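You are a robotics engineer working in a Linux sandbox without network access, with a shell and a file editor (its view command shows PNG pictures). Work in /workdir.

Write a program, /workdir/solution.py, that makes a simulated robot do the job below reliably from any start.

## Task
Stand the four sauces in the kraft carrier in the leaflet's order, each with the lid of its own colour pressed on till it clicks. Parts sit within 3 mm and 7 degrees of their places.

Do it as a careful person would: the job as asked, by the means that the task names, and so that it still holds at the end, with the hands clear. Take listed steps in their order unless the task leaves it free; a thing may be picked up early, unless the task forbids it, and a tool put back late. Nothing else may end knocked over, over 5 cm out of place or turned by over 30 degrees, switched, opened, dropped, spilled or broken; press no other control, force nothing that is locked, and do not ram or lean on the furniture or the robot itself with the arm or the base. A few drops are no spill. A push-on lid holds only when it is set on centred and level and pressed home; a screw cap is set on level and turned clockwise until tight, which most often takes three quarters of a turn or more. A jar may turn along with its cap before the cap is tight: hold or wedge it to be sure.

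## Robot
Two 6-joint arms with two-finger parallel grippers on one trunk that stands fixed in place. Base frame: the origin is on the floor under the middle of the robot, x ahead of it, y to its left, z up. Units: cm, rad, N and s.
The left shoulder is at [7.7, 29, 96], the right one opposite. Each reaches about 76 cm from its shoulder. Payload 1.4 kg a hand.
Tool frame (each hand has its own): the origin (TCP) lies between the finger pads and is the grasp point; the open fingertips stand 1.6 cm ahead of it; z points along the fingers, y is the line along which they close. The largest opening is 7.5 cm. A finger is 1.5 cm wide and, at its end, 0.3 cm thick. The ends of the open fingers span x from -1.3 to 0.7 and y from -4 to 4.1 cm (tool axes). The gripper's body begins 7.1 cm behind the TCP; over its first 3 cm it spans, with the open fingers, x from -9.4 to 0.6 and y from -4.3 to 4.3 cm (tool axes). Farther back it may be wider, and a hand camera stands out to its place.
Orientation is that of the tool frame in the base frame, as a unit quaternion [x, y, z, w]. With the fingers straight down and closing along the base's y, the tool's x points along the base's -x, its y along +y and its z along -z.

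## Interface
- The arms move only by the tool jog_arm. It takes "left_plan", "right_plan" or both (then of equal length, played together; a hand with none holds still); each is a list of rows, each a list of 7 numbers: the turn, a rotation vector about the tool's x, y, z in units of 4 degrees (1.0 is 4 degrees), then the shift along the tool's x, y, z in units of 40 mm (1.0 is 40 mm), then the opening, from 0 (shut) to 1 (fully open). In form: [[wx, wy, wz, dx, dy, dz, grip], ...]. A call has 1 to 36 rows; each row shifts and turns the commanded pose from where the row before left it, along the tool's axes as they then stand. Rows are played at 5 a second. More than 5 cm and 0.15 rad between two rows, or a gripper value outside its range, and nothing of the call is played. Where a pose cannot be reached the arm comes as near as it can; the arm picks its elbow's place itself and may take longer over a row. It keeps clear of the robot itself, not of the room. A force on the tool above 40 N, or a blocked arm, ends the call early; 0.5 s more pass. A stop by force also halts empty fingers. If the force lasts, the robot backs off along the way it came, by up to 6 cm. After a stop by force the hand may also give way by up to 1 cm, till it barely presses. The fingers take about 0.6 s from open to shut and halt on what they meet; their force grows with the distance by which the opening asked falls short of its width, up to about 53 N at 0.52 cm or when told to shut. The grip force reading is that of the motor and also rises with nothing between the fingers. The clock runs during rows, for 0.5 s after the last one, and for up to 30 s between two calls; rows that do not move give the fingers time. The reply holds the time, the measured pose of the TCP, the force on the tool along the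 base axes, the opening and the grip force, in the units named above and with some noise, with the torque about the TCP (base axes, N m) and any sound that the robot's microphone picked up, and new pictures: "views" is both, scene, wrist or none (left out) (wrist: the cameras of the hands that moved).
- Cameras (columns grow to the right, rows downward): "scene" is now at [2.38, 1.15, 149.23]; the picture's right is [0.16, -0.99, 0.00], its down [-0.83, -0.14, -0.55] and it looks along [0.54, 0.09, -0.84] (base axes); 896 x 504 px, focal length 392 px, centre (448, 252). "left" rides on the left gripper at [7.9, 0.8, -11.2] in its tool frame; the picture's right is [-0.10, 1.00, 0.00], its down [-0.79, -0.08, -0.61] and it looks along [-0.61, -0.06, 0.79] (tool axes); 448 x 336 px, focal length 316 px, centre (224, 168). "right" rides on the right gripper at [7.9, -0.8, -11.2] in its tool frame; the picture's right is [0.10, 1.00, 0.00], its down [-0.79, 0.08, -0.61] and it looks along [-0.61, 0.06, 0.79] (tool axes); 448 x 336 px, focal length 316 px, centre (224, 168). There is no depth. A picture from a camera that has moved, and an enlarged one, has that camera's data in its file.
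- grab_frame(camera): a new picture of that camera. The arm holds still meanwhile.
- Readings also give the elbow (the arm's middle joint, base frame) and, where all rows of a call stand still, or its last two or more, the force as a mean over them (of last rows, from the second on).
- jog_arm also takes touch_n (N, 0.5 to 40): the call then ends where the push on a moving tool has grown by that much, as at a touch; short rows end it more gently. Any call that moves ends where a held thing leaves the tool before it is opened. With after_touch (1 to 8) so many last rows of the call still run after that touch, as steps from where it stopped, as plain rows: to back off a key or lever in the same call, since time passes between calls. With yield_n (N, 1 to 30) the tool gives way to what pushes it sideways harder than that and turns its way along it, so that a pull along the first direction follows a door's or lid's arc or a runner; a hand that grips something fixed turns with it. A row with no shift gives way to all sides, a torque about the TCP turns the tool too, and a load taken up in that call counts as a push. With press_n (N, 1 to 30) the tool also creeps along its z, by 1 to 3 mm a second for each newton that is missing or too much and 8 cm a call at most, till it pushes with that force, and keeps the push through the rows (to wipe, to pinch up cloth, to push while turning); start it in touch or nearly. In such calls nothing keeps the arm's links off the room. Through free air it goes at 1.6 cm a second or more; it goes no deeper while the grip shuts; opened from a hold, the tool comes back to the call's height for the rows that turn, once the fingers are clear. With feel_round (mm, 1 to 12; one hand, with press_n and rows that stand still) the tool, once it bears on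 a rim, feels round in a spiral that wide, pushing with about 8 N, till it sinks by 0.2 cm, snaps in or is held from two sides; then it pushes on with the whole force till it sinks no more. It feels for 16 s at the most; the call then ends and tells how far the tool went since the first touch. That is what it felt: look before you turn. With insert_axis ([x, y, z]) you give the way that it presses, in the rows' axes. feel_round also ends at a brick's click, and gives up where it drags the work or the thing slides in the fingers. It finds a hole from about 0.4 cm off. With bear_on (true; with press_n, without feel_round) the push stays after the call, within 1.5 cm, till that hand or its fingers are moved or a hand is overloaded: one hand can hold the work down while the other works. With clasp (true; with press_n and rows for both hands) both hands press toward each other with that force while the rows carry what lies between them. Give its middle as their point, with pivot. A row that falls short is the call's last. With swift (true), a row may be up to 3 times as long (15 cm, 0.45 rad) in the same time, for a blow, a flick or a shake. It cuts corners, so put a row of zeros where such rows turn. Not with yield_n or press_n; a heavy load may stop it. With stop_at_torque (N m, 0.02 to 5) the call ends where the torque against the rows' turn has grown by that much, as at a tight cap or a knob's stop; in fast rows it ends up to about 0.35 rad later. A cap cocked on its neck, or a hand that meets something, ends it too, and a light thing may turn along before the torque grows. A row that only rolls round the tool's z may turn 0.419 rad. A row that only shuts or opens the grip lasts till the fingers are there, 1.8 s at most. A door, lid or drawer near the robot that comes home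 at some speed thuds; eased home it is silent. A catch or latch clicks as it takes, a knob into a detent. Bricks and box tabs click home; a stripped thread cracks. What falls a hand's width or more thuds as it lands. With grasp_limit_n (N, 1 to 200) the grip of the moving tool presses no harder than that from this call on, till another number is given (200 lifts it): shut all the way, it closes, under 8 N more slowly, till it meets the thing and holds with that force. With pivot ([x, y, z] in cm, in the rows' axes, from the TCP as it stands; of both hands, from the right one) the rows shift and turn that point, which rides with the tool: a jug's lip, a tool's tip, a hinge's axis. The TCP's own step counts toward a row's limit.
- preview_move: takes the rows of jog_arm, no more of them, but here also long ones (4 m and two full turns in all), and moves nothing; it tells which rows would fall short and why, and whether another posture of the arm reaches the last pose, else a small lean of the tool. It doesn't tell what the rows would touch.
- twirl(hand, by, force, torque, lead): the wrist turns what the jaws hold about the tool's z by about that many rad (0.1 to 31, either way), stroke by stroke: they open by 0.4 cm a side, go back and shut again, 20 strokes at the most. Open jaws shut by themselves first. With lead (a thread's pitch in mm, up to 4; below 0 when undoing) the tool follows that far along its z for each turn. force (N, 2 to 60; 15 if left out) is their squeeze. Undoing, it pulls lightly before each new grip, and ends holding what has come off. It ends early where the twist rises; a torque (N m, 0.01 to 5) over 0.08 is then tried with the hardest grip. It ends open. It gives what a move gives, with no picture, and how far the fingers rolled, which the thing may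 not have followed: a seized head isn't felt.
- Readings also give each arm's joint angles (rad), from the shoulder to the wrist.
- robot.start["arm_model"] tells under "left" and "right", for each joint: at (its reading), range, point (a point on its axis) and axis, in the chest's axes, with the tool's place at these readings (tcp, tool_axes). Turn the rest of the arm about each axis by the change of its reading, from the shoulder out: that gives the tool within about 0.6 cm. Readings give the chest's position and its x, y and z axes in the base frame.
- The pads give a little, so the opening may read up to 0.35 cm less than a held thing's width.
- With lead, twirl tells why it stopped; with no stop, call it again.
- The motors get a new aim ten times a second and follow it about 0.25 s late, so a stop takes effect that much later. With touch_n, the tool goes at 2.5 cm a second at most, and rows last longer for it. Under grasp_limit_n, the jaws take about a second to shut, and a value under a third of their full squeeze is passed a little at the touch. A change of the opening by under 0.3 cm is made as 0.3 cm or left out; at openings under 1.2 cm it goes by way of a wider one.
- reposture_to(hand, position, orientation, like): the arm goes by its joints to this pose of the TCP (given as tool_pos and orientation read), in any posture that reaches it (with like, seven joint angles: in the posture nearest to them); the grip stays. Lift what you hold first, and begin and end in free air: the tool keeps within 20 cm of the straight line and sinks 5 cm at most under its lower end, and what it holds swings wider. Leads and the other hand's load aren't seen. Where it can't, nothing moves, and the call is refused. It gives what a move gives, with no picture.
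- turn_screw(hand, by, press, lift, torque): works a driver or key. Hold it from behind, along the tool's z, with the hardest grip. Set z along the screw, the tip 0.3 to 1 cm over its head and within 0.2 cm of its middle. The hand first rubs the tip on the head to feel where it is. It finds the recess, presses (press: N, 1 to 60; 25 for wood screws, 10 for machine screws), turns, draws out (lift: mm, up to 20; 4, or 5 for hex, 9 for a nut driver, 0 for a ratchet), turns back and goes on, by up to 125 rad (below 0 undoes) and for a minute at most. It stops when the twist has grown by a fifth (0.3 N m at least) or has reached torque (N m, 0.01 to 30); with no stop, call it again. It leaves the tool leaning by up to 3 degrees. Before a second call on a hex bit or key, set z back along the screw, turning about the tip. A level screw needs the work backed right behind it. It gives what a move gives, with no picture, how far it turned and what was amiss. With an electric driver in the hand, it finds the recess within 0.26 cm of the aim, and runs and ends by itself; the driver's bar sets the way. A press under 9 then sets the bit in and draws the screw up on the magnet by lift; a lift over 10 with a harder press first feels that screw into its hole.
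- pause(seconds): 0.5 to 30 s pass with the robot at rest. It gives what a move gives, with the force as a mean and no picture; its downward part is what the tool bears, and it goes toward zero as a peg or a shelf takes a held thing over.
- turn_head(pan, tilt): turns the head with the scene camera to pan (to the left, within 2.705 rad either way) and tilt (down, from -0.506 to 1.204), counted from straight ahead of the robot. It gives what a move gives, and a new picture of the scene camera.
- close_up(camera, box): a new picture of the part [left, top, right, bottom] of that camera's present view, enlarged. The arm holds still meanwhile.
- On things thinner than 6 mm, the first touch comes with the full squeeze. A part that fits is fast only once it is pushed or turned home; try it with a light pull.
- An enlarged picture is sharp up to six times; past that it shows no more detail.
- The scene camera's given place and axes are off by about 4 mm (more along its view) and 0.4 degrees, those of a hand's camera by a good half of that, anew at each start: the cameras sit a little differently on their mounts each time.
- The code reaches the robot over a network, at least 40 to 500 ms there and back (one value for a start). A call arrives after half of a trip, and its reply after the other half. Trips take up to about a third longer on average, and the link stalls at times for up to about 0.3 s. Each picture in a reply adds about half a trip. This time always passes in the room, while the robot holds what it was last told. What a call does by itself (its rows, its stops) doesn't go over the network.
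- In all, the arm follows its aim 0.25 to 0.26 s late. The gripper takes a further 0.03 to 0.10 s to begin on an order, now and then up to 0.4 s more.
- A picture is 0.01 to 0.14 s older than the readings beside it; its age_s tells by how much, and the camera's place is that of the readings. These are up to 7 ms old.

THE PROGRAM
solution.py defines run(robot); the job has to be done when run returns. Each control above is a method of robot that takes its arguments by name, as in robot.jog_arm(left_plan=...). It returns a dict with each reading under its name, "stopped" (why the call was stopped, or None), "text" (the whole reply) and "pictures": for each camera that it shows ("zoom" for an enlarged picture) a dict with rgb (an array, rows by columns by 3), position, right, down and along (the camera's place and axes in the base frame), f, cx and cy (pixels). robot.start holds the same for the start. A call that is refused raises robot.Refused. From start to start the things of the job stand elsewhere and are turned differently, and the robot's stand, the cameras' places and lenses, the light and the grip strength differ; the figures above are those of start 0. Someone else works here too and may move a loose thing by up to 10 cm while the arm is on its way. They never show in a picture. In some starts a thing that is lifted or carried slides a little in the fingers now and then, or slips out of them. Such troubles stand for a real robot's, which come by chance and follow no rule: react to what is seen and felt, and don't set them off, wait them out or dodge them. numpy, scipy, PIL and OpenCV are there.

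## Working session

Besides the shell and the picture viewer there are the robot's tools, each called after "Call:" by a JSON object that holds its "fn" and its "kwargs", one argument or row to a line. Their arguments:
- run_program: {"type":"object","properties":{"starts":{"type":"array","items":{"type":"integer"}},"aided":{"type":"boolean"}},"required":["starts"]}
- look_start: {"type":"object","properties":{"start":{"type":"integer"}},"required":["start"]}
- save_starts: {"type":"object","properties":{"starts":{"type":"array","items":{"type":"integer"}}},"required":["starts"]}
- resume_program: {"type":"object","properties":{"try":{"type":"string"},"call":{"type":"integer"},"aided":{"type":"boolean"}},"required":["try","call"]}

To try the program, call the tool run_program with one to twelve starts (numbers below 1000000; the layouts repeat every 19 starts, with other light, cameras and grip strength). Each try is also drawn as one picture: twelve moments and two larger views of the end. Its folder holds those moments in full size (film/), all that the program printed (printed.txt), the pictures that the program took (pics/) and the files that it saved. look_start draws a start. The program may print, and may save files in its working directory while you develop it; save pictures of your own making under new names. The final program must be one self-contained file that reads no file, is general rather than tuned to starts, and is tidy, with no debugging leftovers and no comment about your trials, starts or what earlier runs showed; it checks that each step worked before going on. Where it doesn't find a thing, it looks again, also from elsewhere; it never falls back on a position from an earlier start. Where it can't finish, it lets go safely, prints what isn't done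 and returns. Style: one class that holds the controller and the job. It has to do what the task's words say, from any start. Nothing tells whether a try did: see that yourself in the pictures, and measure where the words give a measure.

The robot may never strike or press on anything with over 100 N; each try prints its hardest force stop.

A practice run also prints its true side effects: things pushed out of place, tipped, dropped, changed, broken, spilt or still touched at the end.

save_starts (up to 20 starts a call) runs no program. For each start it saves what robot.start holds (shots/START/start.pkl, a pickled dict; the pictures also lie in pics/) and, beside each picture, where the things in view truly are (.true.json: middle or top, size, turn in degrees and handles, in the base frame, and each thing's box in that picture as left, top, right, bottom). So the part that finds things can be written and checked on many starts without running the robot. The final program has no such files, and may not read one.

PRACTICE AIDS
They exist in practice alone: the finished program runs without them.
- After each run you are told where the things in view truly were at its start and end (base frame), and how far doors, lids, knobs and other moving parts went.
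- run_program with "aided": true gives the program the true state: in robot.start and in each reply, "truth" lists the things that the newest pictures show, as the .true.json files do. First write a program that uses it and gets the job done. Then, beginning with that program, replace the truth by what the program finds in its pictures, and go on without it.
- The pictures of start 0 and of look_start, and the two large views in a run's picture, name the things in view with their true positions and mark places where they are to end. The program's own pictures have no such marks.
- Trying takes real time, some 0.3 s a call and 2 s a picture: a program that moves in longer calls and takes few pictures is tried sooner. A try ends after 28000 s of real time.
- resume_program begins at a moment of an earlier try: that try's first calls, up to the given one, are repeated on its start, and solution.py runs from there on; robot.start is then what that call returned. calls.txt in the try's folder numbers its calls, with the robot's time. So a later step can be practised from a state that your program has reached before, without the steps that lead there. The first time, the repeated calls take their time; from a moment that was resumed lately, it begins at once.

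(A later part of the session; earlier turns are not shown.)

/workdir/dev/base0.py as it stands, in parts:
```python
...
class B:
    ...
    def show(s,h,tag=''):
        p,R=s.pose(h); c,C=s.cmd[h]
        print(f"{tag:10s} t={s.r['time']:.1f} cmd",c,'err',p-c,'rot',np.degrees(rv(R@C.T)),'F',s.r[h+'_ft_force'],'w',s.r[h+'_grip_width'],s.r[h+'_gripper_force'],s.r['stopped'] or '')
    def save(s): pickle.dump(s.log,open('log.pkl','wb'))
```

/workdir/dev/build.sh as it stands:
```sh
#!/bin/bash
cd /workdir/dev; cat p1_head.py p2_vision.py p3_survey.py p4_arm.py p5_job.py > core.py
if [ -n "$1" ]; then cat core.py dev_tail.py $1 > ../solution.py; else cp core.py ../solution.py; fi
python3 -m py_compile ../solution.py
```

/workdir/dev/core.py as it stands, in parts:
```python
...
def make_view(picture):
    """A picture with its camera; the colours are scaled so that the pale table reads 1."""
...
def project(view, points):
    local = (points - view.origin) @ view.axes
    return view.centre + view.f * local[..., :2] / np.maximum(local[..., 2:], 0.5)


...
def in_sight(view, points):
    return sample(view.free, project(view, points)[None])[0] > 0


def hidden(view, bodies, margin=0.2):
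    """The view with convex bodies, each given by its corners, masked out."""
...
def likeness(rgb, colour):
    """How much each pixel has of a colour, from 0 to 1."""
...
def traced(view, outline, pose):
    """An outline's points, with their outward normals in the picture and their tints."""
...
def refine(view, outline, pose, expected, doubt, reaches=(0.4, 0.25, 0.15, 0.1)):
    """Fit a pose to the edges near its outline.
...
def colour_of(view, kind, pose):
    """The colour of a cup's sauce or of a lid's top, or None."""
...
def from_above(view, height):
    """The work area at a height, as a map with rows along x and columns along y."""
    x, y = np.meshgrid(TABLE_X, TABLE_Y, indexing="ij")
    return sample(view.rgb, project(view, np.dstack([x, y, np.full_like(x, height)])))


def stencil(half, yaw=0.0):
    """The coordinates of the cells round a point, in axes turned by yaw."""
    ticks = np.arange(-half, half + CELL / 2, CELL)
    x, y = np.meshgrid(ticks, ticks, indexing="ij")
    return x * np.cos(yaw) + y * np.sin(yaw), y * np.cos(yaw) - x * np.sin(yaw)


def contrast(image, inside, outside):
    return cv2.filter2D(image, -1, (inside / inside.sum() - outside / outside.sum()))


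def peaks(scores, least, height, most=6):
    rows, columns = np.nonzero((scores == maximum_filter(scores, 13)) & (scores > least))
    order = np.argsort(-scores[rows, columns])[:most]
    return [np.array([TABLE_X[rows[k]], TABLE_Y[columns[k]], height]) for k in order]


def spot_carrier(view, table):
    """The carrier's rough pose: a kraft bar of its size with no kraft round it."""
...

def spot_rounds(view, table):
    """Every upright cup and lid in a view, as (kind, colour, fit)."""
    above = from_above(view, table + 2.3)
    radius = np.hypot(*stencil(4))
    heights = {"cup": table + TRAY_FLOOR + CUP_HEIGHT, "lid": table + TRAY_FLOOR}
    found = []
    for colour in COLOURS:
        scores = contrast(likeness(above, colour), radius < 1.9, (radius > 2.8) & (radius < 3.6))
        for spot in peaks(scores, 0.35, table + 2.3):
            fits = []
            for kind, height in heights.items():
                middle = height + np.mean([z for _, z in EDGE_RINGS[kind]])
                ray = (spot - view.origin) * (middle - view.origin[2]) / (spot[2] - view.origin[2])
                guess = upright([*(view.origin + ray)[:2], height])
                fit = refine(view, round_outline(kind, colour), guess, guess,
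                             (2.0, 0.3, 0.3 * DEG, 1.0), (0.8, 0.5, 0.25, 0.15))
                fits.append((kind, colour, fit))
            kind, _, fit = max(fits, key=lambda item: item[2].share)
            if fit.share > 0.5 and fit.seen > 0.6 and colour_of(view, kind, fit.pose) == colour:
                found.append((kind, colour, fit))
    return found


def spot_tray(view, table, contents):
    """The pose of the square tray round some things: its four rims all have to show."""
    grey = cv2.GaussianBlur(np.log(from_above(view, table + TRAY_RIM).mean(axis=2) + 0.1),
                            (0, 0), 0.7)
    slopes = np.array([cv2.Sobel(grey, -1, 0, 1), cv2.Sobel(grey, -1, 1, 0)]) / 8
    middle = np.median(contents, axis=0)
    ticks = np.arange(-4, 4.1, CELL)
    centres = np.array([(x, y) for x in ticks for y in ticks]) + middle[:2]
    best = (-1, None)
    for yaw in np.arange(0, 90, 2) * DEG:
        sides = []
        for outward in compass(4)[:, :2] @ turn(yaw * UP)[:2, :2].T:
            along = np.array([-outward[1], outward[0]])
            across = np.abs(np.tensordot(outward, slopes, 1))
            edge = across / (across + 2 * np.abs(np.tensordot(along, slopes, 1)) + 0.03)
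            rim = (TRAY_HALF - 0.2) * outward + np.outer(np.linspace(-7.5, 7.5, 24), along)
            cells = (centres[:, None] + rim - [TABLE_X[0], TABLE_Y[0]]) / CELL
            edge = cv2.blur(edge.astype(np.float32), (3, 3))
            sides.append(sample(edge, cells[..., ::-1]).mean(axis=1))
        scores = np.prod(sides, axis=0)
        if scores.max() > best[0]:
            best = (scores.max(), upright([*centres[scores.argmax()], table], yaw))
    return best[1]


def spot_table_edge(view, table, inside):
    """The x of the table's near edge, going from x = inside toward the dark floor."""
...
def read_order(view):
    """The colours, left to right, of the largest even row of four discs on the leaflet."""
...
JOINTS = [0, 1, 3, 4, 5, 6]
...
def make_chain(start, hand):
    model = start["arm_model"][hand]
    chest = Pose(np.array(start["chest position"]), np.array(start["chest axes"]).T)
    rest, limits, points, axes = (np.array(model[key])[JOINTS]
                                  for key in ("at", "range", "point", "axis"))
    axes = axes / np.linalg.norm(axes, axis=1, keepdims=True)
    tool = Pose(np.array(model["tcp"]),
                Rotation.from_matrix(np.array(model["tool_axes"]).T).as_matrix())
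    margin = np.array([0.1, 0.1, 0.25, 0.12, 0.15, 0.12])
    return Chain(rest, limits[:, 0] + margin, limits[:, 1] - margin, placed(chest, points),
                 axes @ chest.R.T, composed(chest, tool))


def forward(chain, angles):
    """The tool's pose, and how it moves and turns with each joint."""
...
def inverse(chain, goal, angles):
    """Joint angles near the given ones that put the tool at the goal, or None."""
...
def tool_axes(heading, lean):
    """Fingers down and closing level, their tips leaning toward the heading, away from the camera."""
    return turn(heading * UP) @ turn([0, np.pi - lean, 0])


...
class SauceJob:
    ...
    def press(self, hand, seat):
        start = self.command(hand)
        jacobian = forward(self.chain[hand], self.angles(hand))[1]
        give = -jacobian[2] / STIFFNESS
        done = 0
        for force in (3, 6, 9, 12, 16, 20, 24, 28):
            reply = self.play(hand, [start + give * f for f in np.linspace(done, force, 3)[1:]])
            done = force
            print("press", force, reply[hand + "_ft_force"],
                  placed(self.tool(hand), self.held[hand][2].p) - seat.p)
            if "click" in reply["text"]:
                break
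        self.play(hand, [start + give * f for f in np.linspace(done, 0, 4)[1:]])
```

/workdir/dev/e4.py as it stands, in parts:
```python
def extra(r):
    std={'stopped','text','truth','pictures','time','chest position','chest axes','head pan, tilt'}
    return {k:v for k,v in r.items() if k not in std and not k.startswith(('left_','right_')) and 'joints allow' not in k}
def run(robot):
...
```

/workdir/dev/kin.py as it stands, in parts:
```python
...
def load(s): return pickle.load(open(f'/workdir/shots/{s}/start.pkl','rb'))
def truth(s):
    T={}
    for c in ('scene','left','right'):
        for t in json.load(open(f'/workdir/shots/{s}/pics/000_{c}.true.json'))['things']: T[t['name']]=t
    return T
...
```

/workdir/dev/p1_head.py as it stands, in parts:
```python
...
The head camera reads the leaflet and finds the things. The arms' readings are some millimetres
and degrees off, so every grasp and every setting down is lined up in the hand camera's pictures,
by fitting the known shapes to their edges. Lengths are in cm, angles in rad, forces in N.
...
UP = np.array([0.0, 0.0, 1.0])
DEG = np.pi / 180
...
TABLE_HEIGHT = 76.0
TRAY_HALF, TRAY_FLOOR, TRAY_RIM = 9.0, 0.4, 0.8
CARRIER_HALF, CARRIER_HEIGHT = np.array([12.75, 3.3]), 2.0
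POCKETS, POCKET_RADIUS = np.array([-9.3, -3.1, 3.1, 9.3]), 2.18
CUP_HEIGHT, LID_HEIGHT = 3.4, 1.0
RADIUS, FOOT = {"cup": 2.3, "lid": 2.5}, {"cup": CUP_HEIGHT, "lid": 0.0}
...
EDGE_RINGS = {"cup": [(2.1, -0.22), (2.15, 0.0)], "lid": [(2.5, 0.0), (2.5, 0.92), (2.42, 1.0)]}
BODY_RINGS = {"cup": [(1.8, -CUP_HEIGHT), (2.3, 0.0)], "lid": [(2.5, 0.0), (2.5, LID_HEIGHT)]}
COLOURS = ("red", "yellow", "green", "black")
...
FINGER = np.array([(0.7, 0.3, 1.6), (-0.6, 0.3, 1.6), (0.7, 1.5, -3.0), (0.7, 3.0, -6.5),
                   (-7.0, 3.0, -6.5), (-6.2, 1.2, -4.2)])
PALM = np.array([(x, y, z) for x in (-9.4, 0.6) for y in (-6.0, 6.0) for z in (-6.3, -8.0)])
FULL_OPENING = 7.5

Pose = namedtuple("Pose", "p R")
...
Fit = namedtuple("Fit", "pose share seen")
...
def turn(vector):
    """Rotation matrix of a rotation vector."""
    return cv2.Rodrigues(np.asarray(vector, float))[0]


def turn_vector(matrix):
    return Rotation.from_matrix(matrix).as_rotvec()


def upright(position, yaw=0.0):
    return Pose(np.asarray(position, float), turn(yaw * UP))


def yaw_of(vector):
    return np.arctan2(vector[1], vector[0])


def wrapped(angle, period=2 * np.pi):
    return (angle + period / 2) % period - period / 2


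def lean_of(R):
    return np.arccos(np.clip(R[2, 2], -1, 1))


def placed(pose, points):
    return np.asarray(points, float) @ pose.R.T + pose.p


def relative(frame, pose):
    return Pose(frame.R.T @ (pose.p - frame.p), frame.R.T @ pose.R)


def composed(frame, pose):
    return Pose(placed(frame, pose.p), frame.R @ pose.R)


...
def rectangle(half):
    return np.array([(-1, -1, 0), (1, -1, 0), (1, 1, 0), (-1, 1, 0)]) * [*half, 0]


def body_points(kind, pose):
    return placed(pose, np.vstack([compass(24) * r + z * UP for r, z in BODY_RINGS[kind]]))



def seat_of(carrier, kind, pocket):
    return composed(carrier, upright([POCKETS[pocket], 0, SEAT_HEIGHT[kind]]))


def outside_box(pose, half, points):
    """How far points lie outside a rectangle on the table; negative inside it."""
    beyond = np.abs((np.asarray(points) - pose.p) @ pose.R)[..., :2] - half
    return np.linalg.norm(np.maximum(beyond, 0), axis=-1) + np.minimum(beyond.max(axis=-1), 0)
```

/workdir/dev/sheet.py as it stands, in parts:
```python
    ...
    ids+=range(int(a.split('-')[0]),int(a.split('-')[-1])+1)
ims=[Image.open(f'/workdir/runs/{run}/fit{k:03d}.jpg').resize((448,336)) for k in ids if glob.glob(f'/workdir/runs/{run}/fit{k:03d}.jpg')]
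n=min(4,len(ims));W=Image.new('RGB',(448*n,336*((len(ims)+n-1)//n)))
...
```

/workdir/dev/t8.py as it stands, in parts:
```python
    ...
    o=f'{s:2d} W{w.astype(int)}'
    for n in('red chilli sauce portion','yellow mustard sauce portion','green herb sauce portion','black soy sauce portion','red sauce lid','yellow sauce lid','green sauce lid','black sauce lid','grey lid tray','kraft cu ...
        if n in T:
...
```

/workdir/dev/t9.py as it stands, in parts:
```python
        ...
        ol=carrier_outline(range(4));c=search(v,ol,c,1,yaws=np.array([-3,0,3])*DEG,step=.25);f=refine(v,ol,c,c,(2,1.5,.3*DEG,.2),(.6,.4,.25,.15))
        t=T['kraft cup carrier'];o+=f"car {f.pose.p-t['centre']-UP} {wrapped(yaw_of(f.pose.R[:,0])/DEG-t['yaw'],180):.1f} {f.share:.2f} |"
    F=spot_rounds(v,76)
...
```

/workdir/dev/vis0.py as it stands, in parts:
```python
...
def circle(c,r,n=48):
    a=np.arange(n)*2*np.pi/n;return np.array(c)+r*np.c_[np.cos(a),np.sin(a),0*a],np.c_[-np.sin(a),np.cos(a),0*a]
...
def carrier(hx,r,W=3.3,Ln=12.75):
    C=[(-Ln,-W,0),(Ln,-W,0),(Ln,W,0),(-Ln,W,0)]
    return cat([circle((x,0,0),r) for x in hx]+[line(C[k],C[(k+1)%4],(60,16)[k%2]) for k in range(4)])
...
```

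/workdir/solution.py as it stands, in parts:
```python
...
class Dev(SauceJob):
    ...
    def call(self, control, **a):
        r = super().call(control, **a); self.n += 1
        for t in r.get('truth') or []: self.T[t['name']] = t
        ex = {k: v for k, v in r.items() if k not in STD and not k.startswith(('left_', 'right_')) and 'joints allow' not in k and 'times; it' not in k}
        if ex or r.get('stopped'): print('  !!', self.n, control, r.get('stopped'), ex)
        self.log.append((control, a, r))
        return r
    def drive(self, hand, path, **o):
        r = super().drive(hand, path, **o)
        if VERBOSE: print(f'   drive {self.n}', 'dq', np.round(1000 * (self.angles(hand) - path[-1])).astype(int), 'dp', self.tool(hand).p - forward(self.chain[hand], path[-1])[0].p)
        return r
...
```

```bash
cd /workdir/dev; cat > p5_job.py <<'E'


# ---------------------------------------------------------------- the job

HANDS = ("left", "right")
SIDE = {"left": 1, "right": -1}
FRICTION = np.array([0.008, 0.033, 0.013, 0.021, 0.017, 0.016])
BACKLASH = np.array([0.0034, 0.002, 0.001, 0.001, 0.0027, 0.002])
STIFFNESS = np.array([80.0, 80.0, 80.0, 10.0, 10.0, 10.0]) * 100

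# Where a thing is taken: the point of the tool, and that point's height over the thing's origin.
GRASP = {"cup": (np.array([-0.3, 0, 0.5]), 0.0), "lid": (np.array([0.15, 0, 1.25]), 0.5)}
GRIP_FORCE = {"cup": 10, "lid": 28, "carrier": 10}
LEANS = np.array([10, 15, 20, 25, 30]) * DEG
EASY_REACH = 55.5


class SauceJob:
    def __init__(self, robot):
        self.robot, self.state = robot, robot.start
        self.chain = {hand: make_chain(robot.start, hand) for hand in HANDS}
        self.hand_camera = {hand: make_view(robot.start["pictures"][hand]) for hand in HANDS}
        self.mount = {hand: relative(self.reading(hand), Pose(view.origin, view.axes))
                      for hand, view in self.hand_camera.items()}
        self.aim = {hand: self.reading(hand) for hand in HANDS}
        self.links = {hand: self.motors(hand) for hand in HANDS}
        self.misreading = {hand: np.zeros(6) for hand in HANDS}
        self.lead = {hand: np.array([-FRICTION, FRICTION]) for hand in HANDS}
        self.opening = {hand: FULL_OPENING for hand in HANDS}
        self.held = {hand: None for hand in HANDS}
        self.table, self.head, self.order, self.carrier = TABLE_HEIGHT, None, None, None
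        self.trays, self.table_edge = [], None
        self.loose, self.contents, self.clicked, self.clicks = {}, {}, set(), 0

    # ------------------------------------------------------------ readings

    def call(self, control, **arguments):
        reply = getattr(self.robot, control)(**arguments)
        self.clicks += any(word in str(reply.get("heard")) for word in ("snap", "click"))
        if "left_tool_pos" in reply:
            self.state = reply
            for hand in HANDS:
                motors = self.motors(hand)
                self.links[hand] = np.clip(self.links[hand], motors - BACKLASH, motors + BACKLASH)
        return reply

    def reading(self, hand):
        return Pose(np.array(self.state[hand + "_tool_pos"]),
                    Rotation.from_quat(self.state[hand + "_orientation"]).as_matrix())

    def motors(self, hand):
        angles = np.array(self.state[hand + "_joint angles"])[JOINTS]
        tool, jacobian = forward(self.chain[hand], angles)
        return angles + np.linalg.pinv(jacobian[:3]) @ (self.reading(hand).p - tool.p)

    def angles(self, hand):
        return self.links[hand] + self.misreading[hand]

    def tool(self, hand):
        """The tool's true pose, as far as the pictures have shown it."""
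        return forward(self.chain[hand], self.angles(hand))[0]

    def width(self, hand):
        return self.state[hand + "_grip_width"]

    # ------------------------------------------------------------ moving

    def play(self, hand, commands, rests=1, **options):
        """Send joint commands as rows of the tool's motion."""
        grip, rows = self.opening[hand] / FULL_OPENING, []
        for angles in commands:
            aim, goal = self.aim[hand], forward(self.chain[hand], angles)[0]
            spin, shift = turn_vector(aim.R.T @ goal.R), goal.p - aim.p
            count = int(max(np.linalg.norm(spin) / 0.14, np.linalg.norm(shift) / 4.8)) + 1
            for k in range(count):
                axes = aim.R @ turn(spin * k / count)
                rows.append([*(spin / count / (4 * DEG)), *(shift @ axes / count / 4), grip])
            self.aim[hand] = goal
        rows = np.array(rows + [[0] * 6 + [grip]] * rests).tolist()
        for k in range(0, len(rows), 36):
            reply = self.call("jog_arm", **{hand + "_plan": rows[k:k + 36]}, **options)
            if reply["stopped"] or "out of reach" in reply["text"]:
                self.aim[hand] = self.reading(hand)
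                raise RuntimeError(reply["stopped"] or "the arm fell short")
        return reply

    def command(self, hand):
        return inverse(self.chain[hand], self.aim[hand], self.motors(hand))

    def drive(self, hand, path, learn=True):
        """Lead the joints along a path of true angles.

        A joint only moves once its command is ahead of it by its friction and backlash, so each
        command leads by that much. The leads are learnt from where the joints come to rest.
        """
        low, high = self.lead[hand] + [-BACKLASH, BACKLASH]
        links, start = self.links[hand], self.links[hand]
        lead, commands = np.clip(self.command(hand) - links, low, high), []
        for angles in path:
            step = angles - self.misreading[hand] - links
            lead = np.clip(lead + step * (high - low) / 0.003, low, high)
            if not commands:
                commands.append(links + lead)
            links = links + step
            commands.append(links + lead)
        self.play(hand, commands, rests=2)
        if learn:
            lag = commands[-1] - self.motors(hand)
            for row, limit in enumerate((low, high)):
                moved = (lead == limit) & (np.abs(self.links[hand] - start) > 0.002)
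                self.lead[hand][row] += 0.35 * moved * (lag - self.lead[hand][row])

    def move(self, hand, *goals, speed=14.0, learn=True):
        """Move the tool through poses along straight lines."""
        pose, angles, path = self.tool(hand), self.angles(hand), []
        for goal in goals:
            spin, shift = turn_vector(goal.R @ pose.R.T), goal.p - pose.p
            seconds = max(np.linalg.norm(shift) / speed, np.linalg.norm(spin) / 0.45)
            for part in (1 - np.cos(np.linspace(0, np.pi, int(5 * seconds) + 3)[1:])) / 2:
                between = Pose(pose.p + part * shift, turn(part * spin) @ pose.R)
                angles = inverse(self.chain[hand], between, angles)
                if angles is None:
                    raise RuntimeError("a pose is out of reach")
                path.append(angles)
            pose = goal
        self.drive(hand, path, learn)

    def nudge(self, hand, point, goal, tolerance):
        """Bring a point of the tool over a goal with the wrist, whose joints move most finely."""
        for _ in range(7):
            tool, jacobian = forward(self.chain[hand], self.angles(hand))
            miss = (goal - placed(tool, point))[:2]
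            if np.linalg.norm(miss) < tolerance:
                break
            levers = jacobian[:3, 3:5] + np.cross(jacobian[3:, 3:5].T, tool.R @ point).T
            change = np.zeros(6)
            change[3:5] = np.clip(np.linalg.solve(levers[:2], miss), -0.04, 0.04)
            self.drive(hand, [self.angles(hand) + change * part for part in (0.5, 1)])

    def press(self, hand, most):
        """Push straight down, ever harder, till it clicks. Tells whether it did."""
        start, clicks = self.command(hand), self.clicks
        give = -forward(self.chain[hand], self.angles(hand))[1][2] / STIFFNESS
        for force in np.arange(3, most + 1, 3):
            self.play(hand, [start + give * (force - 1.5), start + give * force])
            if self.clicks > clicks:
                break
        self.play(hand, [start + give * force * part for part in (0.75, 0.5, 0.25, 0)])
        return self.clicks > clicks

    def grip(self, hand, opening, force=None):
        self.opening[hand] = min(opening, FULL_OPENING)
        self.play(hand, [], rests=4, **({"grasp_limit_n": force} if force else {}))

    def park(self, hand):
        tool = self.tool(hand)
        clear = Pose(np.r_[tool.p[:2], max(tool.p[2], self.table + 9)], tool.R)
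        self.move(hand, clear, Pose(np.array([25.0, 40 * SIDE[hand], self.table + 23]),
                                    tool_axes(0, 0)), speed=18)
        self.misreading[hand] = np.zeros(6)

    # ------------------------------------------------------------ looking with the head

    def head_view(self, low, high):
        """An enlarged view of the head camera on a box of space."""
        pixels = project(self.head, np.array(list(itertools.product(*zip(low, high)))))
        size = self.head.rgb.shape[1::-1]
        box = np.clip([pixels.min(axis=0), pixels.max(axis=0)], 0, size).astype(int)
        reply = self.call("close_up", camera="scene", box=box.ravel().tolist())
        return make_view(reply["pictures"]["zoom"])

    def survey(self, pan):
        """Find the carrier, what it holds and what lies about."""
        self.head = make_view(self.call("turn_head", pan=pan, tilt=0.95)["pictures"]["scene"])
        if self.order is None:
            self.order = read_order(self.head_view([72, -22, self.table],
                                                   [90, 32, self.table + 26]))
        if self.order is None:
            raise RuntimeError("the leaflet cannot be read")
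        self.find_carrier()
        self.find_loose()

    def find_carrier(self):
        rough = spot_carrier(self.head, self.table)
        if rough is None:
            raise RuntimeError("the carrier is not to be seen")
        yaw = yaw_of(rough.R[:, 0])
        ahead = yaw_of(self.carrier.R[:, 0]) if self.contents else -np.pi / 2
        rough = upright(rough.p, ahead + wrapped(yaw - ahead, np.pi))
        half = np.abs(rough.R[:, :2]) @ (CARRIER_HALF + 2) + 2 * UP
        view = self.head_view(rough.p - half, rough.p + half)
        doubt = (2, 0.3 if self.carrier else 1.5, 0.1 * DEG, 0.2)
        fit = locate(view, carrier_outline(self.contents), rough, 1.0, doubt,
                     np.array([-3, 0, 3]) * DEG)
        if fit.share < 0.4:
            raise RuntimeError("the carrier is not to be made out")
        self.carrier = upright(fit.pose.p, yaw_of(fit.pose.R[:, 0]))
        self.table = self.carrier.p[2] - CARRIER_HEIGHT
        found = {k: seated_thing(view, self.carrier, k) for k in range(4)}
        self.contents = {k: thing for k, thing in found.items() if thing}

    def find_loose(self):
        seats = [seat_of(self.carrier, "cup", k).p for k in self.contents]
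        spots = [(colour, spot) for colour, spot in spot_colours(self.head, self.table)
                 if all(np.linalg.norm((spot - seat)[:2]) > 3 for seat in seats)]
        fits = {}
        while spots:
            near = [np.linalg.norm(spot - spots[0][1]) < 15 for _, spot in spots]
            group = list(itertools.compress(spots, near))
            spots = [spot for spot, taken in zip(spots, near) if not taken]
            places = np.array([spot for _, spot in group])
            view = self.head_view(places.min(axis=0) - [6, 6, 2], places.max(axis=0) + [6, 6, 2])
            for colour, spot in group:
                kind, fit = loose_thing(view, colour, spot, self.table)
                if kind and fit.share > fits.get((kind, colour), Fit(None, 0, 0)).share:
                    fits[kind, colour] = fit
        self.loose = {thing: upright(fit.pose.p) for thing, fit in fits.items()}

    def find_furniture(self):
        self.trays = []
        for kind in GRASP:
            places = [pose.p for (sort, _), pose in self.loose.items() if sort == kind]
            if len(places) > 2:
                self.trays.append(spot_tray(self.head, self.table, places))
        nearest = min(placed(self.carrier, rectangle(CARRIER_HALF))[:, 0])
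        self.table_edge = spot_table_edge(self.head, self.table, nearest)

    # ------------------------------------------------------------ looking with a hand

    def hand_view(self, hand, zoom_on=None, zoom=1.5):
        """A view of a hand's camera from where it truly is, with the hand masked out."""
        tool = self.tool(hand)
        camera = composed(tool, self.mount[hand])
        if zoom_on is None:
            picture = self.call("grab_frame", camera=hand)["pictures"][hand]
        else:
            whole = self.hand_camera[hand]._replace(origin=camera.p, axes=camera.R)
            size = np.array(whole.rgb.shape[1::-1])
            corner = np.clip(project(whole, zoom_on) - size / zoom / 2, 0, size - size / zoom)
            box = np.r_[corner, corner + size / zoom].astype(int).tolist()
            picture = self.call("close_up", camera=hand, box=box)["pictures"]["zoom"]
        view = make_view(picture)._replace(origin=camera.p, axes=camera.R)
        inner = np.array([0, self.width(hand) / 2, 0])
        finger = np.vstack([FINGER + inner, FINGER * [1, 0, 1] + inner])
        parts = [placed(tool, part) for part in (finger, finger * [1, -1, 1], PALM)]
        return hidden(view, parts, 0.15)

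    def take_bearings(self, hand, view, seen, known):
        """Correct the tool's pose so that a thing it sees lies where it is known to."""
        spin = known.R @ seen.R.T
        tool = self.tool(hand)
        angles = inverse(self.chain[hand], Pose(known.p + spin @ (tool.p - seen.p), spin @ tool.R),
                         self.angles(hand))
        if angles is None:
            raise RuntimeError("the picture does not agree with the arm's readings")
        self.misreading[hand] = angles - self.links[hand]
        return view._replace(origin=known.p + spin @ (view.origin - seen.p), axes=spin @ view.axes)

    def sight_thing(self, hand, thing, known, first=False):
        view = self.hand_view(hand, None if first else known.p)
        span, doubt = (2.5, (3, 2, 4 * DEG, 0.001)) if first else (0.6, (1, 1, 1 * DEG, 0.001))
        fit = locate(view, round_outline(*thing), known, span, doubt)
        if fit.share < 0.5 or colour_of(view, thing[0], fit.pose) != thing[1]:
            raise RuntimeError(f"the {thing[1]} {thing[0]} is not where it was")
        self.take_bearings(hand, view, fit.pose, known)

    def sight_held(self, hand, view):
        """Find how the thing sits in the fingers. Gives the view with the thing masked out."""
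        thing, grasp = self.held[hand]
        tool = self.tool(hand)
        fit = locate(view, round_outline(*thing), composed(tool, grasp), 0.6,
                     (0.5, 0.5, 3 * DEG, 0.001))
        if fit.share < 0.4:
            raise RuntimeError(f"the {thing[1]} {thing[0]} is not as it was in the fingers")
        self.held[hand] = thing, relative(tool, fit.pose)
        return hidden(view, [body_points(thing[0], fit.pose)], 0.1)

    def sight_carrier(self, hand, view, first=False):
        outline = carrier_outline(self.contents)
        if first:
            fit = locate(view, outline, self.carrier, 2.5, (2, 2, 4 * DEG, 5 * DEG),
                         np.array([-4, 0, 4]) * DEG)
        else:
            fit = locate(view, outline, self.carrier, 0.5, (0.3, 0.3, 1 * DEG, 2 * DEG))
        if fit.share < 0.4:
            raise RuntimeError("the carrier is not where it was")
        return self.take_bearings(hand, view, fit.pose, self.carrier)

    # ------------------------------------------------------------ planning

    def reaches(self, hand, *goals):
        chain = self.chain[hand]
        angles = np.r_[yaw_of(goals[0].p - chain.points[0]) * chain.axes[0, 2], 0.6, 1.4, 0.9, 1.57, 0]
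        for goal in goals:
            angles = inverse(chain, goal, angles)
            if angles is None or np.any(angles < chain.low) or np.any(angles > chain.high):
                return False
        return True

    def room(self, points, but=None):
        """How far points keep from the cups and lids that reach up to them."""
        things = [(kind, pose) for (kind, _), pose in self.loose.items()]
        things += [(kind, seat_of(self.carrier, kind, k)) for k, (kind, _) in self.contents.items()]
        gaps = [5.0]
        for kind, pose in things:
            if but is None or np.linalg.norm((pose.p - but.p)[:2]) > 2:
                low = points[points[:, 2] < pose.p[2] + BODY_RINGS[kind][-1][1] + 0.3]
                gaps += list(np.linalg.norm((low - pose.p)[:, :2], axis=1) - RADIUS[kind])
        return min(gaps)

    def best_axes(self, hand, kind, pose, lean):
        """Tool axes that reach a thing's place with room for the fingers, or None."""
        radial, best = yaw_of(pose.p - self.chain[hand].points[0]), (0.1, None)
        for offset in np.array([0, 15, -15, 30, -30, 45, -45, 60, -60]) * DEG:
            R = tool_axes(radial + offset, lean)
            tips = placed(grasp_pose(kind, pose, R), finger_tips(2 * RADIUS[kind] + 1.6))
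            low = tips[tips[:, 2] < self.carrier.p[2]]
            room = min([self.room(tips, pose), *outside_box(self.carrier, CARRIER_HALF, low)])
            merit = min(room, 1.0) - 0.3 * abs(offset)
            if merit > best[0] and self.reaches(hand, *(grasp_pose(kind, pose, R, rise)
                                                       for rise in (0, 7))):
                best = (merit, R)
        return best[1]

    def plan_carry(self, kind, source, target):
        """A hand and its axes at both ends. They lean alike, so that the thing stays level."""
        for lean in LEANS:
            for hand in HANDS if source.p[1] > 0 else HANDS[::-1]:
                axes = [self.best_axes(hand, kind, pose, lean) for pose in (source, target)]
                if all(R is not None for R in axes):
                    return hand, *axes
        raise RuntimeError("no hand reaches both the thing and its place")

    def stretch(self, carrier):
        """How far the arms have to reach for the carrier's pockets."""
        pockets = placed(carrier, np.outer(POCKETS[[0, -1]], [1, 0, 0]))
        return max(np.linalg.norm((pocket - self.chain[hand].points[0])[:2])
                   for pocket in pockets for hand in HANDS)

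    def room_for_carrier(self, carrier):
        rim = placed(carrier, CARRIER_RIM)
        return min(self.room(rim - CARRIER_HEIGHT * UP), rim[:, 0].min() - self.table_edge,
                   *(outside_box(tray, TRAY_HALF, rim).min() for tray in self.trays))

    def plan_slide(self):
        """The least slide that brings the carrier within easy reach, with a hand and a hold."""
        yaw = yaw_of(self.carrier.R[:, 0])
        slides = list(itertools.product(np.arange(-21, 4, 1.5), np.arange(-12, 13, 1.5),
                                        np.arange(-75, 76, 15) * DEG))
        slid = lambda slide, part: upright(self.carrier.p + part * np.r_[slide[:2], 0],
                                           yaw + part * slide[2])
        costs = [max(self.stretch(slid(slide, 1)), EASY_REACH - 3)
                 + 0.08 * (np.hypot(*slide[:2]) + 12 * abs(slide[2])) for slide in slides]
        room = min(self.room_for_carrier(self.carrier), 1.5) - 0.1
        for k in np.argsort(costs):
            if costs[k] > self.stretch(self.carrier) - 1:
                break
            path = [slid(slides[k], part) for part in np.linspace(0, 1, 7)]
            if all(self.room_for_carrier(pose) > room for pose in path[::-1]):
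                for hold, width in carrier_holds(self.contents):
                    for hand in HANDS:
                        poses = [composed(pose, hold) for pose in path[::3]]
                        if self.reaches(hand, Pose(poses[0].p + 7 * UP, poses[0].R), *poses):
                            return hand, hold, width, path
        return None

    # ------------------------------------------------------------ handling

    def slide_carrier(self, hand, hold, width, path):
        at = lambda rise: composed(upright(rise * UP), composed(self.carrier, hold))
        self.opening[hand] = min(width + 1.6, FULL_OPENING)
        self.move(hand, at(7))
        self.sight_carrier(hand, self.hand_view(hand), first=True)
        self.move(hand, at(2), speed=6)
        self.sight_carrier(hand, self.hand_view(hand))
        self.nudge(hand, np.zeros(3), at(0).p, 0.1)
        self.move(hand, at(0), speed=3)
        self.sight_carrier(hand, self.hand_view(hand))
        hold = relative(self.carrier, self.tool(hand))
        self.grip(hand, 0, GRIP_FORCE["carrier"])
        if abs(self.width(hand) - width) > 0.6:
            raise RuntimeError("the fingers missed the carrier")
        self.move(hand, *(composed(pose, hold) for pose in path[2::2]), speed=6, learn=False)
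        self.carrier = path[-1]
        self.grip(hand, width + 1.6)
        self.move(hand, at(7), speed=6)

    def pick(self, hand, thing, pose, R):
        kind = thing[0]
        self.opening[hand] = 2 * RADIUS[kind] + 1.8
        self.move(hand, grasp_pose(kind, pose, R, 6))
        self.sight_thing(hand, thing, pose, first=True)
        self.move(hand, grasp_pose(kind, pose, R, 2.2), speed=8)
        self.sight_thing(hand, thing, pose)
        goal = grasp_pose(kind, pose, R)
        self.nudge(hand, GRASP[kind][0], pose.p, 0.3)
        for _ in range(3):
            self.move(hand, goal, speed=4, learn=False)
            self.sight_thing(hand, thing, pose)
            if np.all(np.abs((self.tool(hand).p - goal.p) @ R) < (0.3, 0.4, 0.3)):
                break
        grasp = relative(self.tool(hand), pose)
        self.grip(hand, 0, GRIP_FORCE[kind])
        if abs(self.width(hand) - 2 * RADIUS[kind]) > 0.6:
            raise RuntimeError(f"the fingers missed the {thing[1]} {kind}")
        self.held[hand] = thing, grasp
        self.sight_held(hand, self.hand_view(hand, pose.p))

    def over(self, hand, place, R, rise):
        """The tool's pose, close to the axes R, that holds its thing level over a place."""
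        grasp = self.held[hand][1]
        R = turn(np.cross(R @ grasp.R[:, 2], UP)) @ R
        return Pose(place.p + rise * UP - R @ grasp.p, R)

    def held_off(self, hand, place):
        """The pose of the thing in a hand, seen from a place."""
        return relative(upright(place.p), composed(self.tool(hand), self.held[hand][1]))

    def line_up(self, hand, seat, first=False):
        view = self.sight_held(hand, self.hand_view(hand, None if first else seat.p, 1.3))
        return self.sight_carrier(hand, view, first)

    def let_go(self, hand):
        self.grip(hand, self.width(hand) + 1.3)
        self.held[hand] = None
        tool = self.tool(hand)
        self.move(hand, Pose(tool.p + 4 * UP, tool.R), speed=5)

    def set_cup(self, hand, seat, R):
        self.move(hand, self.over(hand, seat, R, 2.5), speed=6)
        self.line_up(hand, seat)
        self.nudge(hand, self.held[hand][1].p, seat.p, 0.1)
        self.move(hand, self.over(hand, seat, R, -0.2), speed=2.5, learn=False)
        self.line_up(hand, seat)
        off = self.held_off(hand, seat)
        return np.linalg.norm(off.p[:2]) < 0.35 and off.p[2] < 0.4 and lean_of(off.R) < 8 * DEG

    def set_lid(self, hand, seat, R):
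        self.move(hand, self.over(hand, seat, R, 1.4), speed=5)
        self.line_up(hand, seat)
        self.nudge(hand, self.held[hand][1].p, seat.p, 0.05)
        clicks = self.clicks
        self.move(hand, self.over(hand, seat, R, 0.2), speed=2, learn=False)
        self.line_up(hand, seat)
        return self.clicks > clicks or self.press(hand, 30)

    def fetch(self, kind, pocket):
        """Bring a pocket its cup, or that cup its lid."""
        thing, seat = (kind, self.order[pocket]), seat_of(self.carrier, kind, pocket)
        source = seat if self.contents.get(pocket) == thing else self.loose.get(thing)
        if source is None:
            raise RuntimeError(f"the {thing[1]} {kind} is not to be seen")
        hand, R_source, R_seat = self.plan_carry(kind, source, seat)
        self.pick(hand, thing, source, R_source)
        if kind == "lid":
            self.contents[pocket] = "cup", thing[1]
        height = self.table + FOOT[kind] + 5.5
        self.move(hand, self.over(hand, source, R_source, height - source.p[2]), speed=8)
        self.move(hand, self.over(hand, seat, R_seat, max(height - seat.p[2], 4.0)))
        self.line_up(hand, seat, first=True)
        for _ in range(3):
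            if (self.set_cup if kind == "cup" else self.set_lid)(hand, seat, R_seat):
                break
            self.move(hand, self.over(hand, seat, R_seat, 3.5), speed=4)
            self.line_up(hand, seat)
        else:
            raise RuntimeError(f"the {thing[1]} {kind} does not go home")
        self.contents[pocket] = thing
        if kind == "lid":
            self.clicked.add(thing[1])
        self.let_go(hand)
        self.park(hand)

    def steps_left(self):
        if self.order is None:
            return list(itertools.product(GRASP, range(4)))
        steps = [("cup", k) for k, colour in enumerate(self.order)
                 if self.contents.get(k, (None, None))[1] != colour]
        return steps + [("lid", k) for k, colour in enumerate(self.order)
                        if self.contents.get(k) != ("lid", colour) or colour not in self.clicked]

    def work(self):
        for hand in HANDS:
            self.park(hand)
        for _ in range(14):
            self.survey(0.0)
            if self.table_edge is None:
                self.find_furniture()
            steps = self.steps_left()
            if not steps:
                break
            slide = self.stretch(self.carrier) > EASY_REACH and self.plan_slide()
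            if slide:
                self.slide_carrier(*slide)
                self.park(slide[0])
            else:
                self.fetch(*steps[0])
E
python3 - <<'E'
s=open('p1_head.py').read()
s=s.replace('''FULL_OPENING = 7.5
''','''FULL_OPENING = 7.5
''')
s+='''

CARRIER_RIM = np.vstack([np.linspace(a, b, 12) for a, b in itertools.combinations(
    rectangle(CARRIER_HALF), 2)])
'''
open('p1_head.py','w').write(s)

s=open('p3_survey.py').read()
a=s.index("def spot_rounds("); b=s.index("def spot_tray(")
s=s[:a]+'''def spot_colours(view, table):
    """Round patches of the four colours, as (colour, rough place)."""
    above = from_above(view, table + 2.3)
    radius = np.hypot(*stencil(4))
    return [(colour, spot) for colour in COLOURS for spot in peaks(
        contrast(likeness(above, colour), radius < 1.9, (radius > 2.8) & (radius < 3.6)),
        0.3, table + 2.3, most=4)]


def loose_thing(view, colour, spot, table):
    """Whether a patch of colour is a cup or a lid, or neither (None), and its fit."""
    fits = {}
    for kind in RADIUS:
        height = table + TRAY_FLOOR + FOOT[kind]
        middle = height + np.mean([z for _, z in EDGE_RINGS[kind]])
        ray = (spot - view.origin) * (middle - view.origin[2]) / (spot[2] - view.origin[2])
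        fits[kind] = locate(view, round_outline(kind, colour),
                            upright([*(view.origin + ray)[:2], height]), 1.0,
                            (2.0, 0.3, 0.3 * DEG, 1.0))
    kind = max(fits, key=lambda kind: fits[kind].share)
    fit = fits[kind]
    clear = fit.share > 0.5 and fit.seen > 0.6 and colour_of(view, kind, fit.pose) == colour
    return kind if clear else None, fit


def seated_thing(view, carrier, pocket):
    """What sits on top in a pocket, centred and level, as (kind, colour); or None."""
    best = (0.5, None)
    for kind in RADIUS:
        seat = seat_of(carrier, kind, pocket)
        colour = colour_of(view, kind, seat)
        if colour:
            fit = refine(view, round_outline(kind, colour), seat, seat, (0.3, 0.1, 1 * DEG, 1.0))
            if fit.share > best[0] and np.linalg.norm(fit.pose.p - seat.p) < 0.3:
                best = (fit.share, (kind, colour))
    return best[1]


'''+s[b:]
open('p3_survey.py','w').write(s)

s=open('p4_arm.py').read()
s+='''

def grasp_pose(kind, pose, R, rise=0.0):
    point, height = GRASP[kind]
    return Pose(pose.p + (height + rise) * UP - R @ point, R)


def finger_tips(opening):
    """Points on the outsides of the fingers' last two centimetres."""
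    return np.array([(x, side * (opening / 2 + 0.3 + 0.26 * back), 1.6 - back)
                     for back in np.linspace(0, 2, 5) for side in (-1, 1)
                     for x in np.linspace(0.7, -0.6 - back, 4)])


def carrier_holds(contents):
    """Ways to hold the carrier, the handiest first: the tool's pose on it and the width held.

    The fingers take it across its width, or by the web between two empty pockets.
    """
    holds = []
    for lean, x in itertools.product(LEANS, (0, -3.1, 3.1, -6.2, 6.2, -10, 10)):
        ways = [(0, 2 * CARRIER_HALF[1]), (np.pi, 2 * CARRIER_HALF[1])]
        beside = np.flatnonzero(np.abs(POCKETS - x) < 3.2)
        if len(beside) == 2 and not set(beside) & set(contents):
            ways += [(np.pi / 2, WEB), (-np.pi / 2, WEB)]
        for heading, width in ways:
            R = tool_axes(heading, lean)
            holds.append((Pose(np.array([x, 0, -0.8]) - R @ [-0.1, 0, 1.6], R), width))
    return holds
'''
open('p4_arm.py','w').write(s)
s=open('p1_head.py').read()
s=s.replace("POCKETS, POCKET_RADIUS = np.array([-9.3, -3.1, 3.1, 9.3]), 2.18","POCKETS, POCKET_RADIUS, WEB = np.array([-9.3, -3.1, 3.1, 9.3]), 2.18, 2.2")
open('p1_head.py','w').write(s)
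E
cat > dev_tail.py <<'E'


# ---------------------------------------------------------------- dev harness
import pickle, traceback, sys, time
np.set_printoptions(precision=2, suppress=True, linewidth=170)
STD = {'stopped', 'text', 'truth', 'pictures', 'time', 'chest position', 'chest axes', 'head pan, tilt', 'taken'}
VERBOSE = False
CASES = []; JOB = None
_round, _carrier, _locate, _seated = round_outline, carrier_outline, locate, seated_thing
def round_outline(kind, colour, offset=(0, 0, 0), count=72):
    o = _round(kind, colour, offset, count); o.spec = ('round', kind, colour); return o
def carrier_outline(contents):
    o = _carrier(contents); o.spec = ('carrier', dict(contents)); return o
def overlay(view, outline, fit, text):
    im = np.clip(view.rgb * 190, 0, 255).astype(np.uint8)
    im[cv2.morphologyEx(view.free, cv2.MORPH_GRADIENT, np.ones((2, 2))) > 0] = (60, 60, 255)
    P = traced(view, outline, fit.pose)[0]
    for u in project(view, P[in_sight(view, P)]): cv2.circle(im, tuple(np.round(u).astype(int).tolist()), 1, (0, 255, 255), -1)
    cv2.putText(im, text, (4, 16), 0, 0.55, (255, 0, 255), 2)
    return im
def locate(view, outline, expected, span, doubt, yaws=(0,)):
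    fit = _locate(view, outline, expected, span, doubt, yaws)
    who = sys._getframe(1).f_code.co_name
    k = len(CASES)
    CASES.append(dict(who=who, pic=JOB.pic, origin=view.origin, axes=view.axes, free=np.packbits(view.free), spec=outline.spec,
                      expected=tuple(expected), span=span, doubt=doubt, yaws=yaws, fit=(tuple(fit.pose), fit.share, fit.seen), T=dict(JOB.T)))
    if who != 'loose_thing':
        print(f' [{k}] {who} c{JOB.n} share {fit.share:.2f} seen {fit.seen:.2f} dp', fit.pose.p - expected.p, 'dw', turn_vector(fit.pose.R @ expected.R.T) / DEG)
        cv2.imwrite(f'fit{k:03d}.jpg', overlay(view, outline, fit, f'{k} {who} {fit.share:.2f}')[..., ::-1])
    return fit
SHORT = lambda n: n.split()[0] + ('_lid' if 'sauce lid' in n else '_cup' if 'portion' in n else '')
class Dev(SauceJob):
    def __init__(self, robot):
        global JOB
        JOB = self; self.log = []; self.T = {t['name']: t for t in robot.start.get('truth') or []}; self.n = 0; self.pic = None; self.pics = []
        super().__init__(robot)
    def call(self, control, **a):
        r = super().call(control, **a); self.n += 1
        for t in r.get('truth') or []: self.T[t['name']] = t
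        ex = {k: v for k, v in r.items() if k not in STD and not k.startswith(('left_', 'right_')) and 'joints allow' not in k and 'times; it' not in k}
        if ex or r.get('stopped'): print('  !!', self.n, control, r.get('stopped'), ex)
        for p in r.get('pictures', {}).values():
            self.pic = len(self.pics); self.pics.append({**p, 'rgb': cv2.imencode('.png', p['rgb'])[1], 'call': self.n, 'control': control, 'args': a, 'T': dict(self.T)})
        self.log.append((control, a, {k: v for k, v in r.items() if k not in ('pictures', 'truth')}))
        return r
    def drive(self, hand, path, learn=True):
        super().drive(hand, path, learn)
        if VERBOSE: print(f'   drive {self.n}', 'dq', np.round(1000 * (self.angles(hand) - path[-1])).astype(int), 'dp', self.tool(hand).p - forward(self.chain[hand], path[-1])[0].p)
    def nudge(self, hand, point, goal, tol):
        n = self.n; m0 = placed(self.tool(hand), point) - goal
        super().nudge(hand, point, goal, tol)
        print('   nudge', self.n - n, m0, '->', placed(self.tool(hand), point) - goal)
    def line_up(self, hand, seat, first=False):
        v = super().line_up(hand, seat, first); o = self.held_off(hand, seat)
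        print('   off', o.p, 'lean %.1f' % (lean_of(o.R) / DEG), 'F', self.state[hand + '_ft_force']); return v
    def press(self, hand, most):
        n = len(self.log); ok = super().press(hand, most)
        print('   press', ok, [tuple(round(f) for f in r[hand + '_ft_force']) for _, _, r in self.log[n:]]); return ok
    def grip(self, hand, opening, force=None):
        super().grip(hand, opening, force); print('   grip', hand, opening, force, '->', self.width(hand), self.state[hand + '_gripper_force'])
    def plan_carry(self, kind, source, target):
        h, a, b = super().plan_carry(kind, source, target)
        off = [round(wrapped(yaw_of(-R[:, 0]) - yaw_of(p.p - self.chain[h].points[0])) / DEG) for R, p in ((a, source), (b, target))]
        print('PLAN', kind, h, 'lean %.0f' % (np.arccos(-a[2, 2]) / DEG), off, source.p, target.p); return h, a, b
    def plan_slide(self):
        t = time.time(); r = super().plan_slide()
        print('SLIDE %.1fs' % (time.time() - t), self.stretch(self.carrier), r and (r[0], r[1].p, r[2], r[3][-1].p, round(yaw_of(r[3][-1].R[:, 0]) / DEG), self.stretch(r[3][-1])))
        return r
    def survey(self, pan):
        try: super().survey(pan)
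        finally:
            if self.carrier: print('SURVEY c%d t=%.0f' % (self.n, self.state['time']), self.carrier.p, round(yaw_of(self.carrier.R[:, 0]) / DEG), self.contents, sorted(c[0] + k[0] for k, c in self.loose))
            self.true()
    def true(self):
        c = self.T.get('kraft cup carrier')
        if not c: return
        C = upright(c['centre'], c['yaw'] * DEG); out = []
        for n, t in self.T.items():
            if 'sauce' in n:
                q = (np.array(t['centre']) - C.p) @ C.R
                if abs(q[1]) < 4 and abs(q[0]) < 13: out.append(f"{SHORT(n)} {q[0] - POCKETS[np.abs(POCKETS - q[0]).argmin()]:.2f},{q[1]:.2f},z{t['centre'][2]} t{t['tilt']}")
                elif t['tilt'] > 3: out.append(f"{SHORT(n)} TILT {t['tilt']} {t['centre']}")
        print('   TRUE carrier', c['centre'], c['yaw'], c['tilt'], ' | '.join(out))
    def save(self): pickle.dump(dict(log=self.log, pics=self.pics, cases=CASES), open('log.pkl', 'wb'))
E
cat > e6.py <<'E'
VERBOSE = True
def run(robot):
    j = Dev(robot)
    try: j.work()
    except Exception: traceback.print_exc(file=sys.stdout)
    j.save()
    print('\n' * 40)
E
./build.sh e6.py && cat > t10.py <<'E'
# offline: slide plans for all layouts from truth
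from core import *
from kin import load, truth
import time
class R: pass
for s in range(19):
    r=R(); r.start=load(s); T=truth(s); j=SauceJob(r)
    c=T['kraft cup carrier']; j.carrier=upright([*c['centre'][:2],78],c['yaw']*DEG)
    j.trays=[upright([*t['centre'][:2],76],t['yaw']*DEG) for n,t in T.items() if 'tray' in n]
    v=make_view(r.start['pictures']['scene'])
    j.table_edge=spot_table_edge(v,76,min(placed(j.carrier, rectangle(CARRIER_HALF))[:, 0]))
    t=time.time(); p=j.stretch(j.carrier)>EASY_REACH and j.plan_slide()
    print(s,'edge',round(j.table_edge,1),'stretch %.1f'%j.stretch(j.carrier),end=' ')
    if p: print('%.1fs'%(time.time()-t),p[0],np.round(p[1].p,1),p[2],'lean %.0f'%(np.arccos(-p[1].R[2,2])/DEG),np.round(p[3][-1].p-j.carrier.p,1),round(wrapped(yaw_of(p[3][-1].R[:,0])-c['yaw']*DEG)/DEG),'-> %.1f'%j.stretch(p[3][-1]))
    else: print(p)
E
python3 t10.py
```

```text
0 edge 20.5 stretch 65.0 1.1s left [-6.2 -0.8  0.6] 2.2 lean 25 [-18.   0.   0.] 0 -> 51.7
1 edge 22.2 stretch 60.0 0.1s right [-0.4  0.   0.8] 6.6 lean 10 [-7.5 -3.   0. ] 0 -> 52.1
2 edge 23.0 stretch 58.2 0.1s left [-0.4  0.   0.8] 6.6 lean 10 [-6.  -1.5  0. ] 0 -> 52.4
3 edge 22.5 stretch 59.2 0.1s right [-0.4  0.   0.8] 6.6 lean 10 [-3.   4.5  0. ] 15 -> 52.1
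4 edge 20.5 stretch 60.5 0.1s left [ 0.4 -0.   0.8] 6.6 lean 10 [-6. -6.  0.] 0 -> 52.1
5 edge 26.2 stretch 70.1 0.4s left [-10.4   0.    0.8] 6.6 lean 10 [-19.5   4.5   0. ] -15 -> 52.1
6 edge 27.5 stretch 63.3 0.2s right [ 0.4 -0.   0.8] 6.6 lean 10 [-4.5  0.   0. ] 60 -> 52.8
7 edge 27.2 stretch 67.9 0.4s left [-10.4   0.    0.8] 6.6 lean 10 [-13.5  -4.5   0. ] 60 -> 52.2
8 edge 21.0 stretch 55.9 0.1s left [ 0.4 -0.   0.8] 6.6 lean 10 [-3.  -1.5  0. ] 0 -> 52.6
9 edge 20.2 stretch 57.0 0.1s left [-0.4  0.   0.8] 6.6 lean 10 [0.  7.5 0. ] 0 -> 51.7
10 edge 25.2 stretch 67.8 0.2s right [-3.5  0.   0.8] 6.6 lean 10 [-13.5   0.    0. ] 45 -> 51.6
11 edge 22.2 stretch 55.5 0.1s left [-0.4  0.   0.8] 6.6 lean 10 [-3.   1.5  0. ] 0 -> 52.2
12 edge 19.2 stretch 64.5 0.1s right [ 0.4 -0.   0.8] 6.6 lean 10 [-12.    4.5   0. ] 0 -> 52.4
13 edge 29.8 stretch 67.8 0.4s left [10.4 -0.   0.8] 6.6 lean 10 [-19.5  -3.    0. ] -60 -> 52.4
14 edge 23.0 stretch 57.6 0.1s left [-0.4  0.   0.8] 6.6 lean 10 [-4.5 -3.   0. ] 0 -> 52.2
15 edge 20.8 stretch 56.7 0.1s left [ 0.4 -0.   0.8] 6.6 lean 10 [-3.  3.  0.] 0 -> 52.5
16 edge 20.2 stretch 62.0 0.3s right [ 6.6 -0.   0.8] 6.6 lean 10 [-12.    1.5   0. ] 0 -> 52.6
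17 edge 26.8 stretch 68.5 0.3s right [-0.   0.4  0.8] 2.2 lean 10 [-12.   -1.5   0. ] 75 -> 53.6
18 edge 23.2 stretch 60.6 0.1s left [ 0.4 -0.   0.8] 6.6 lean 10 [-9.  -1.5  0. ] 0 -> 52.3
```

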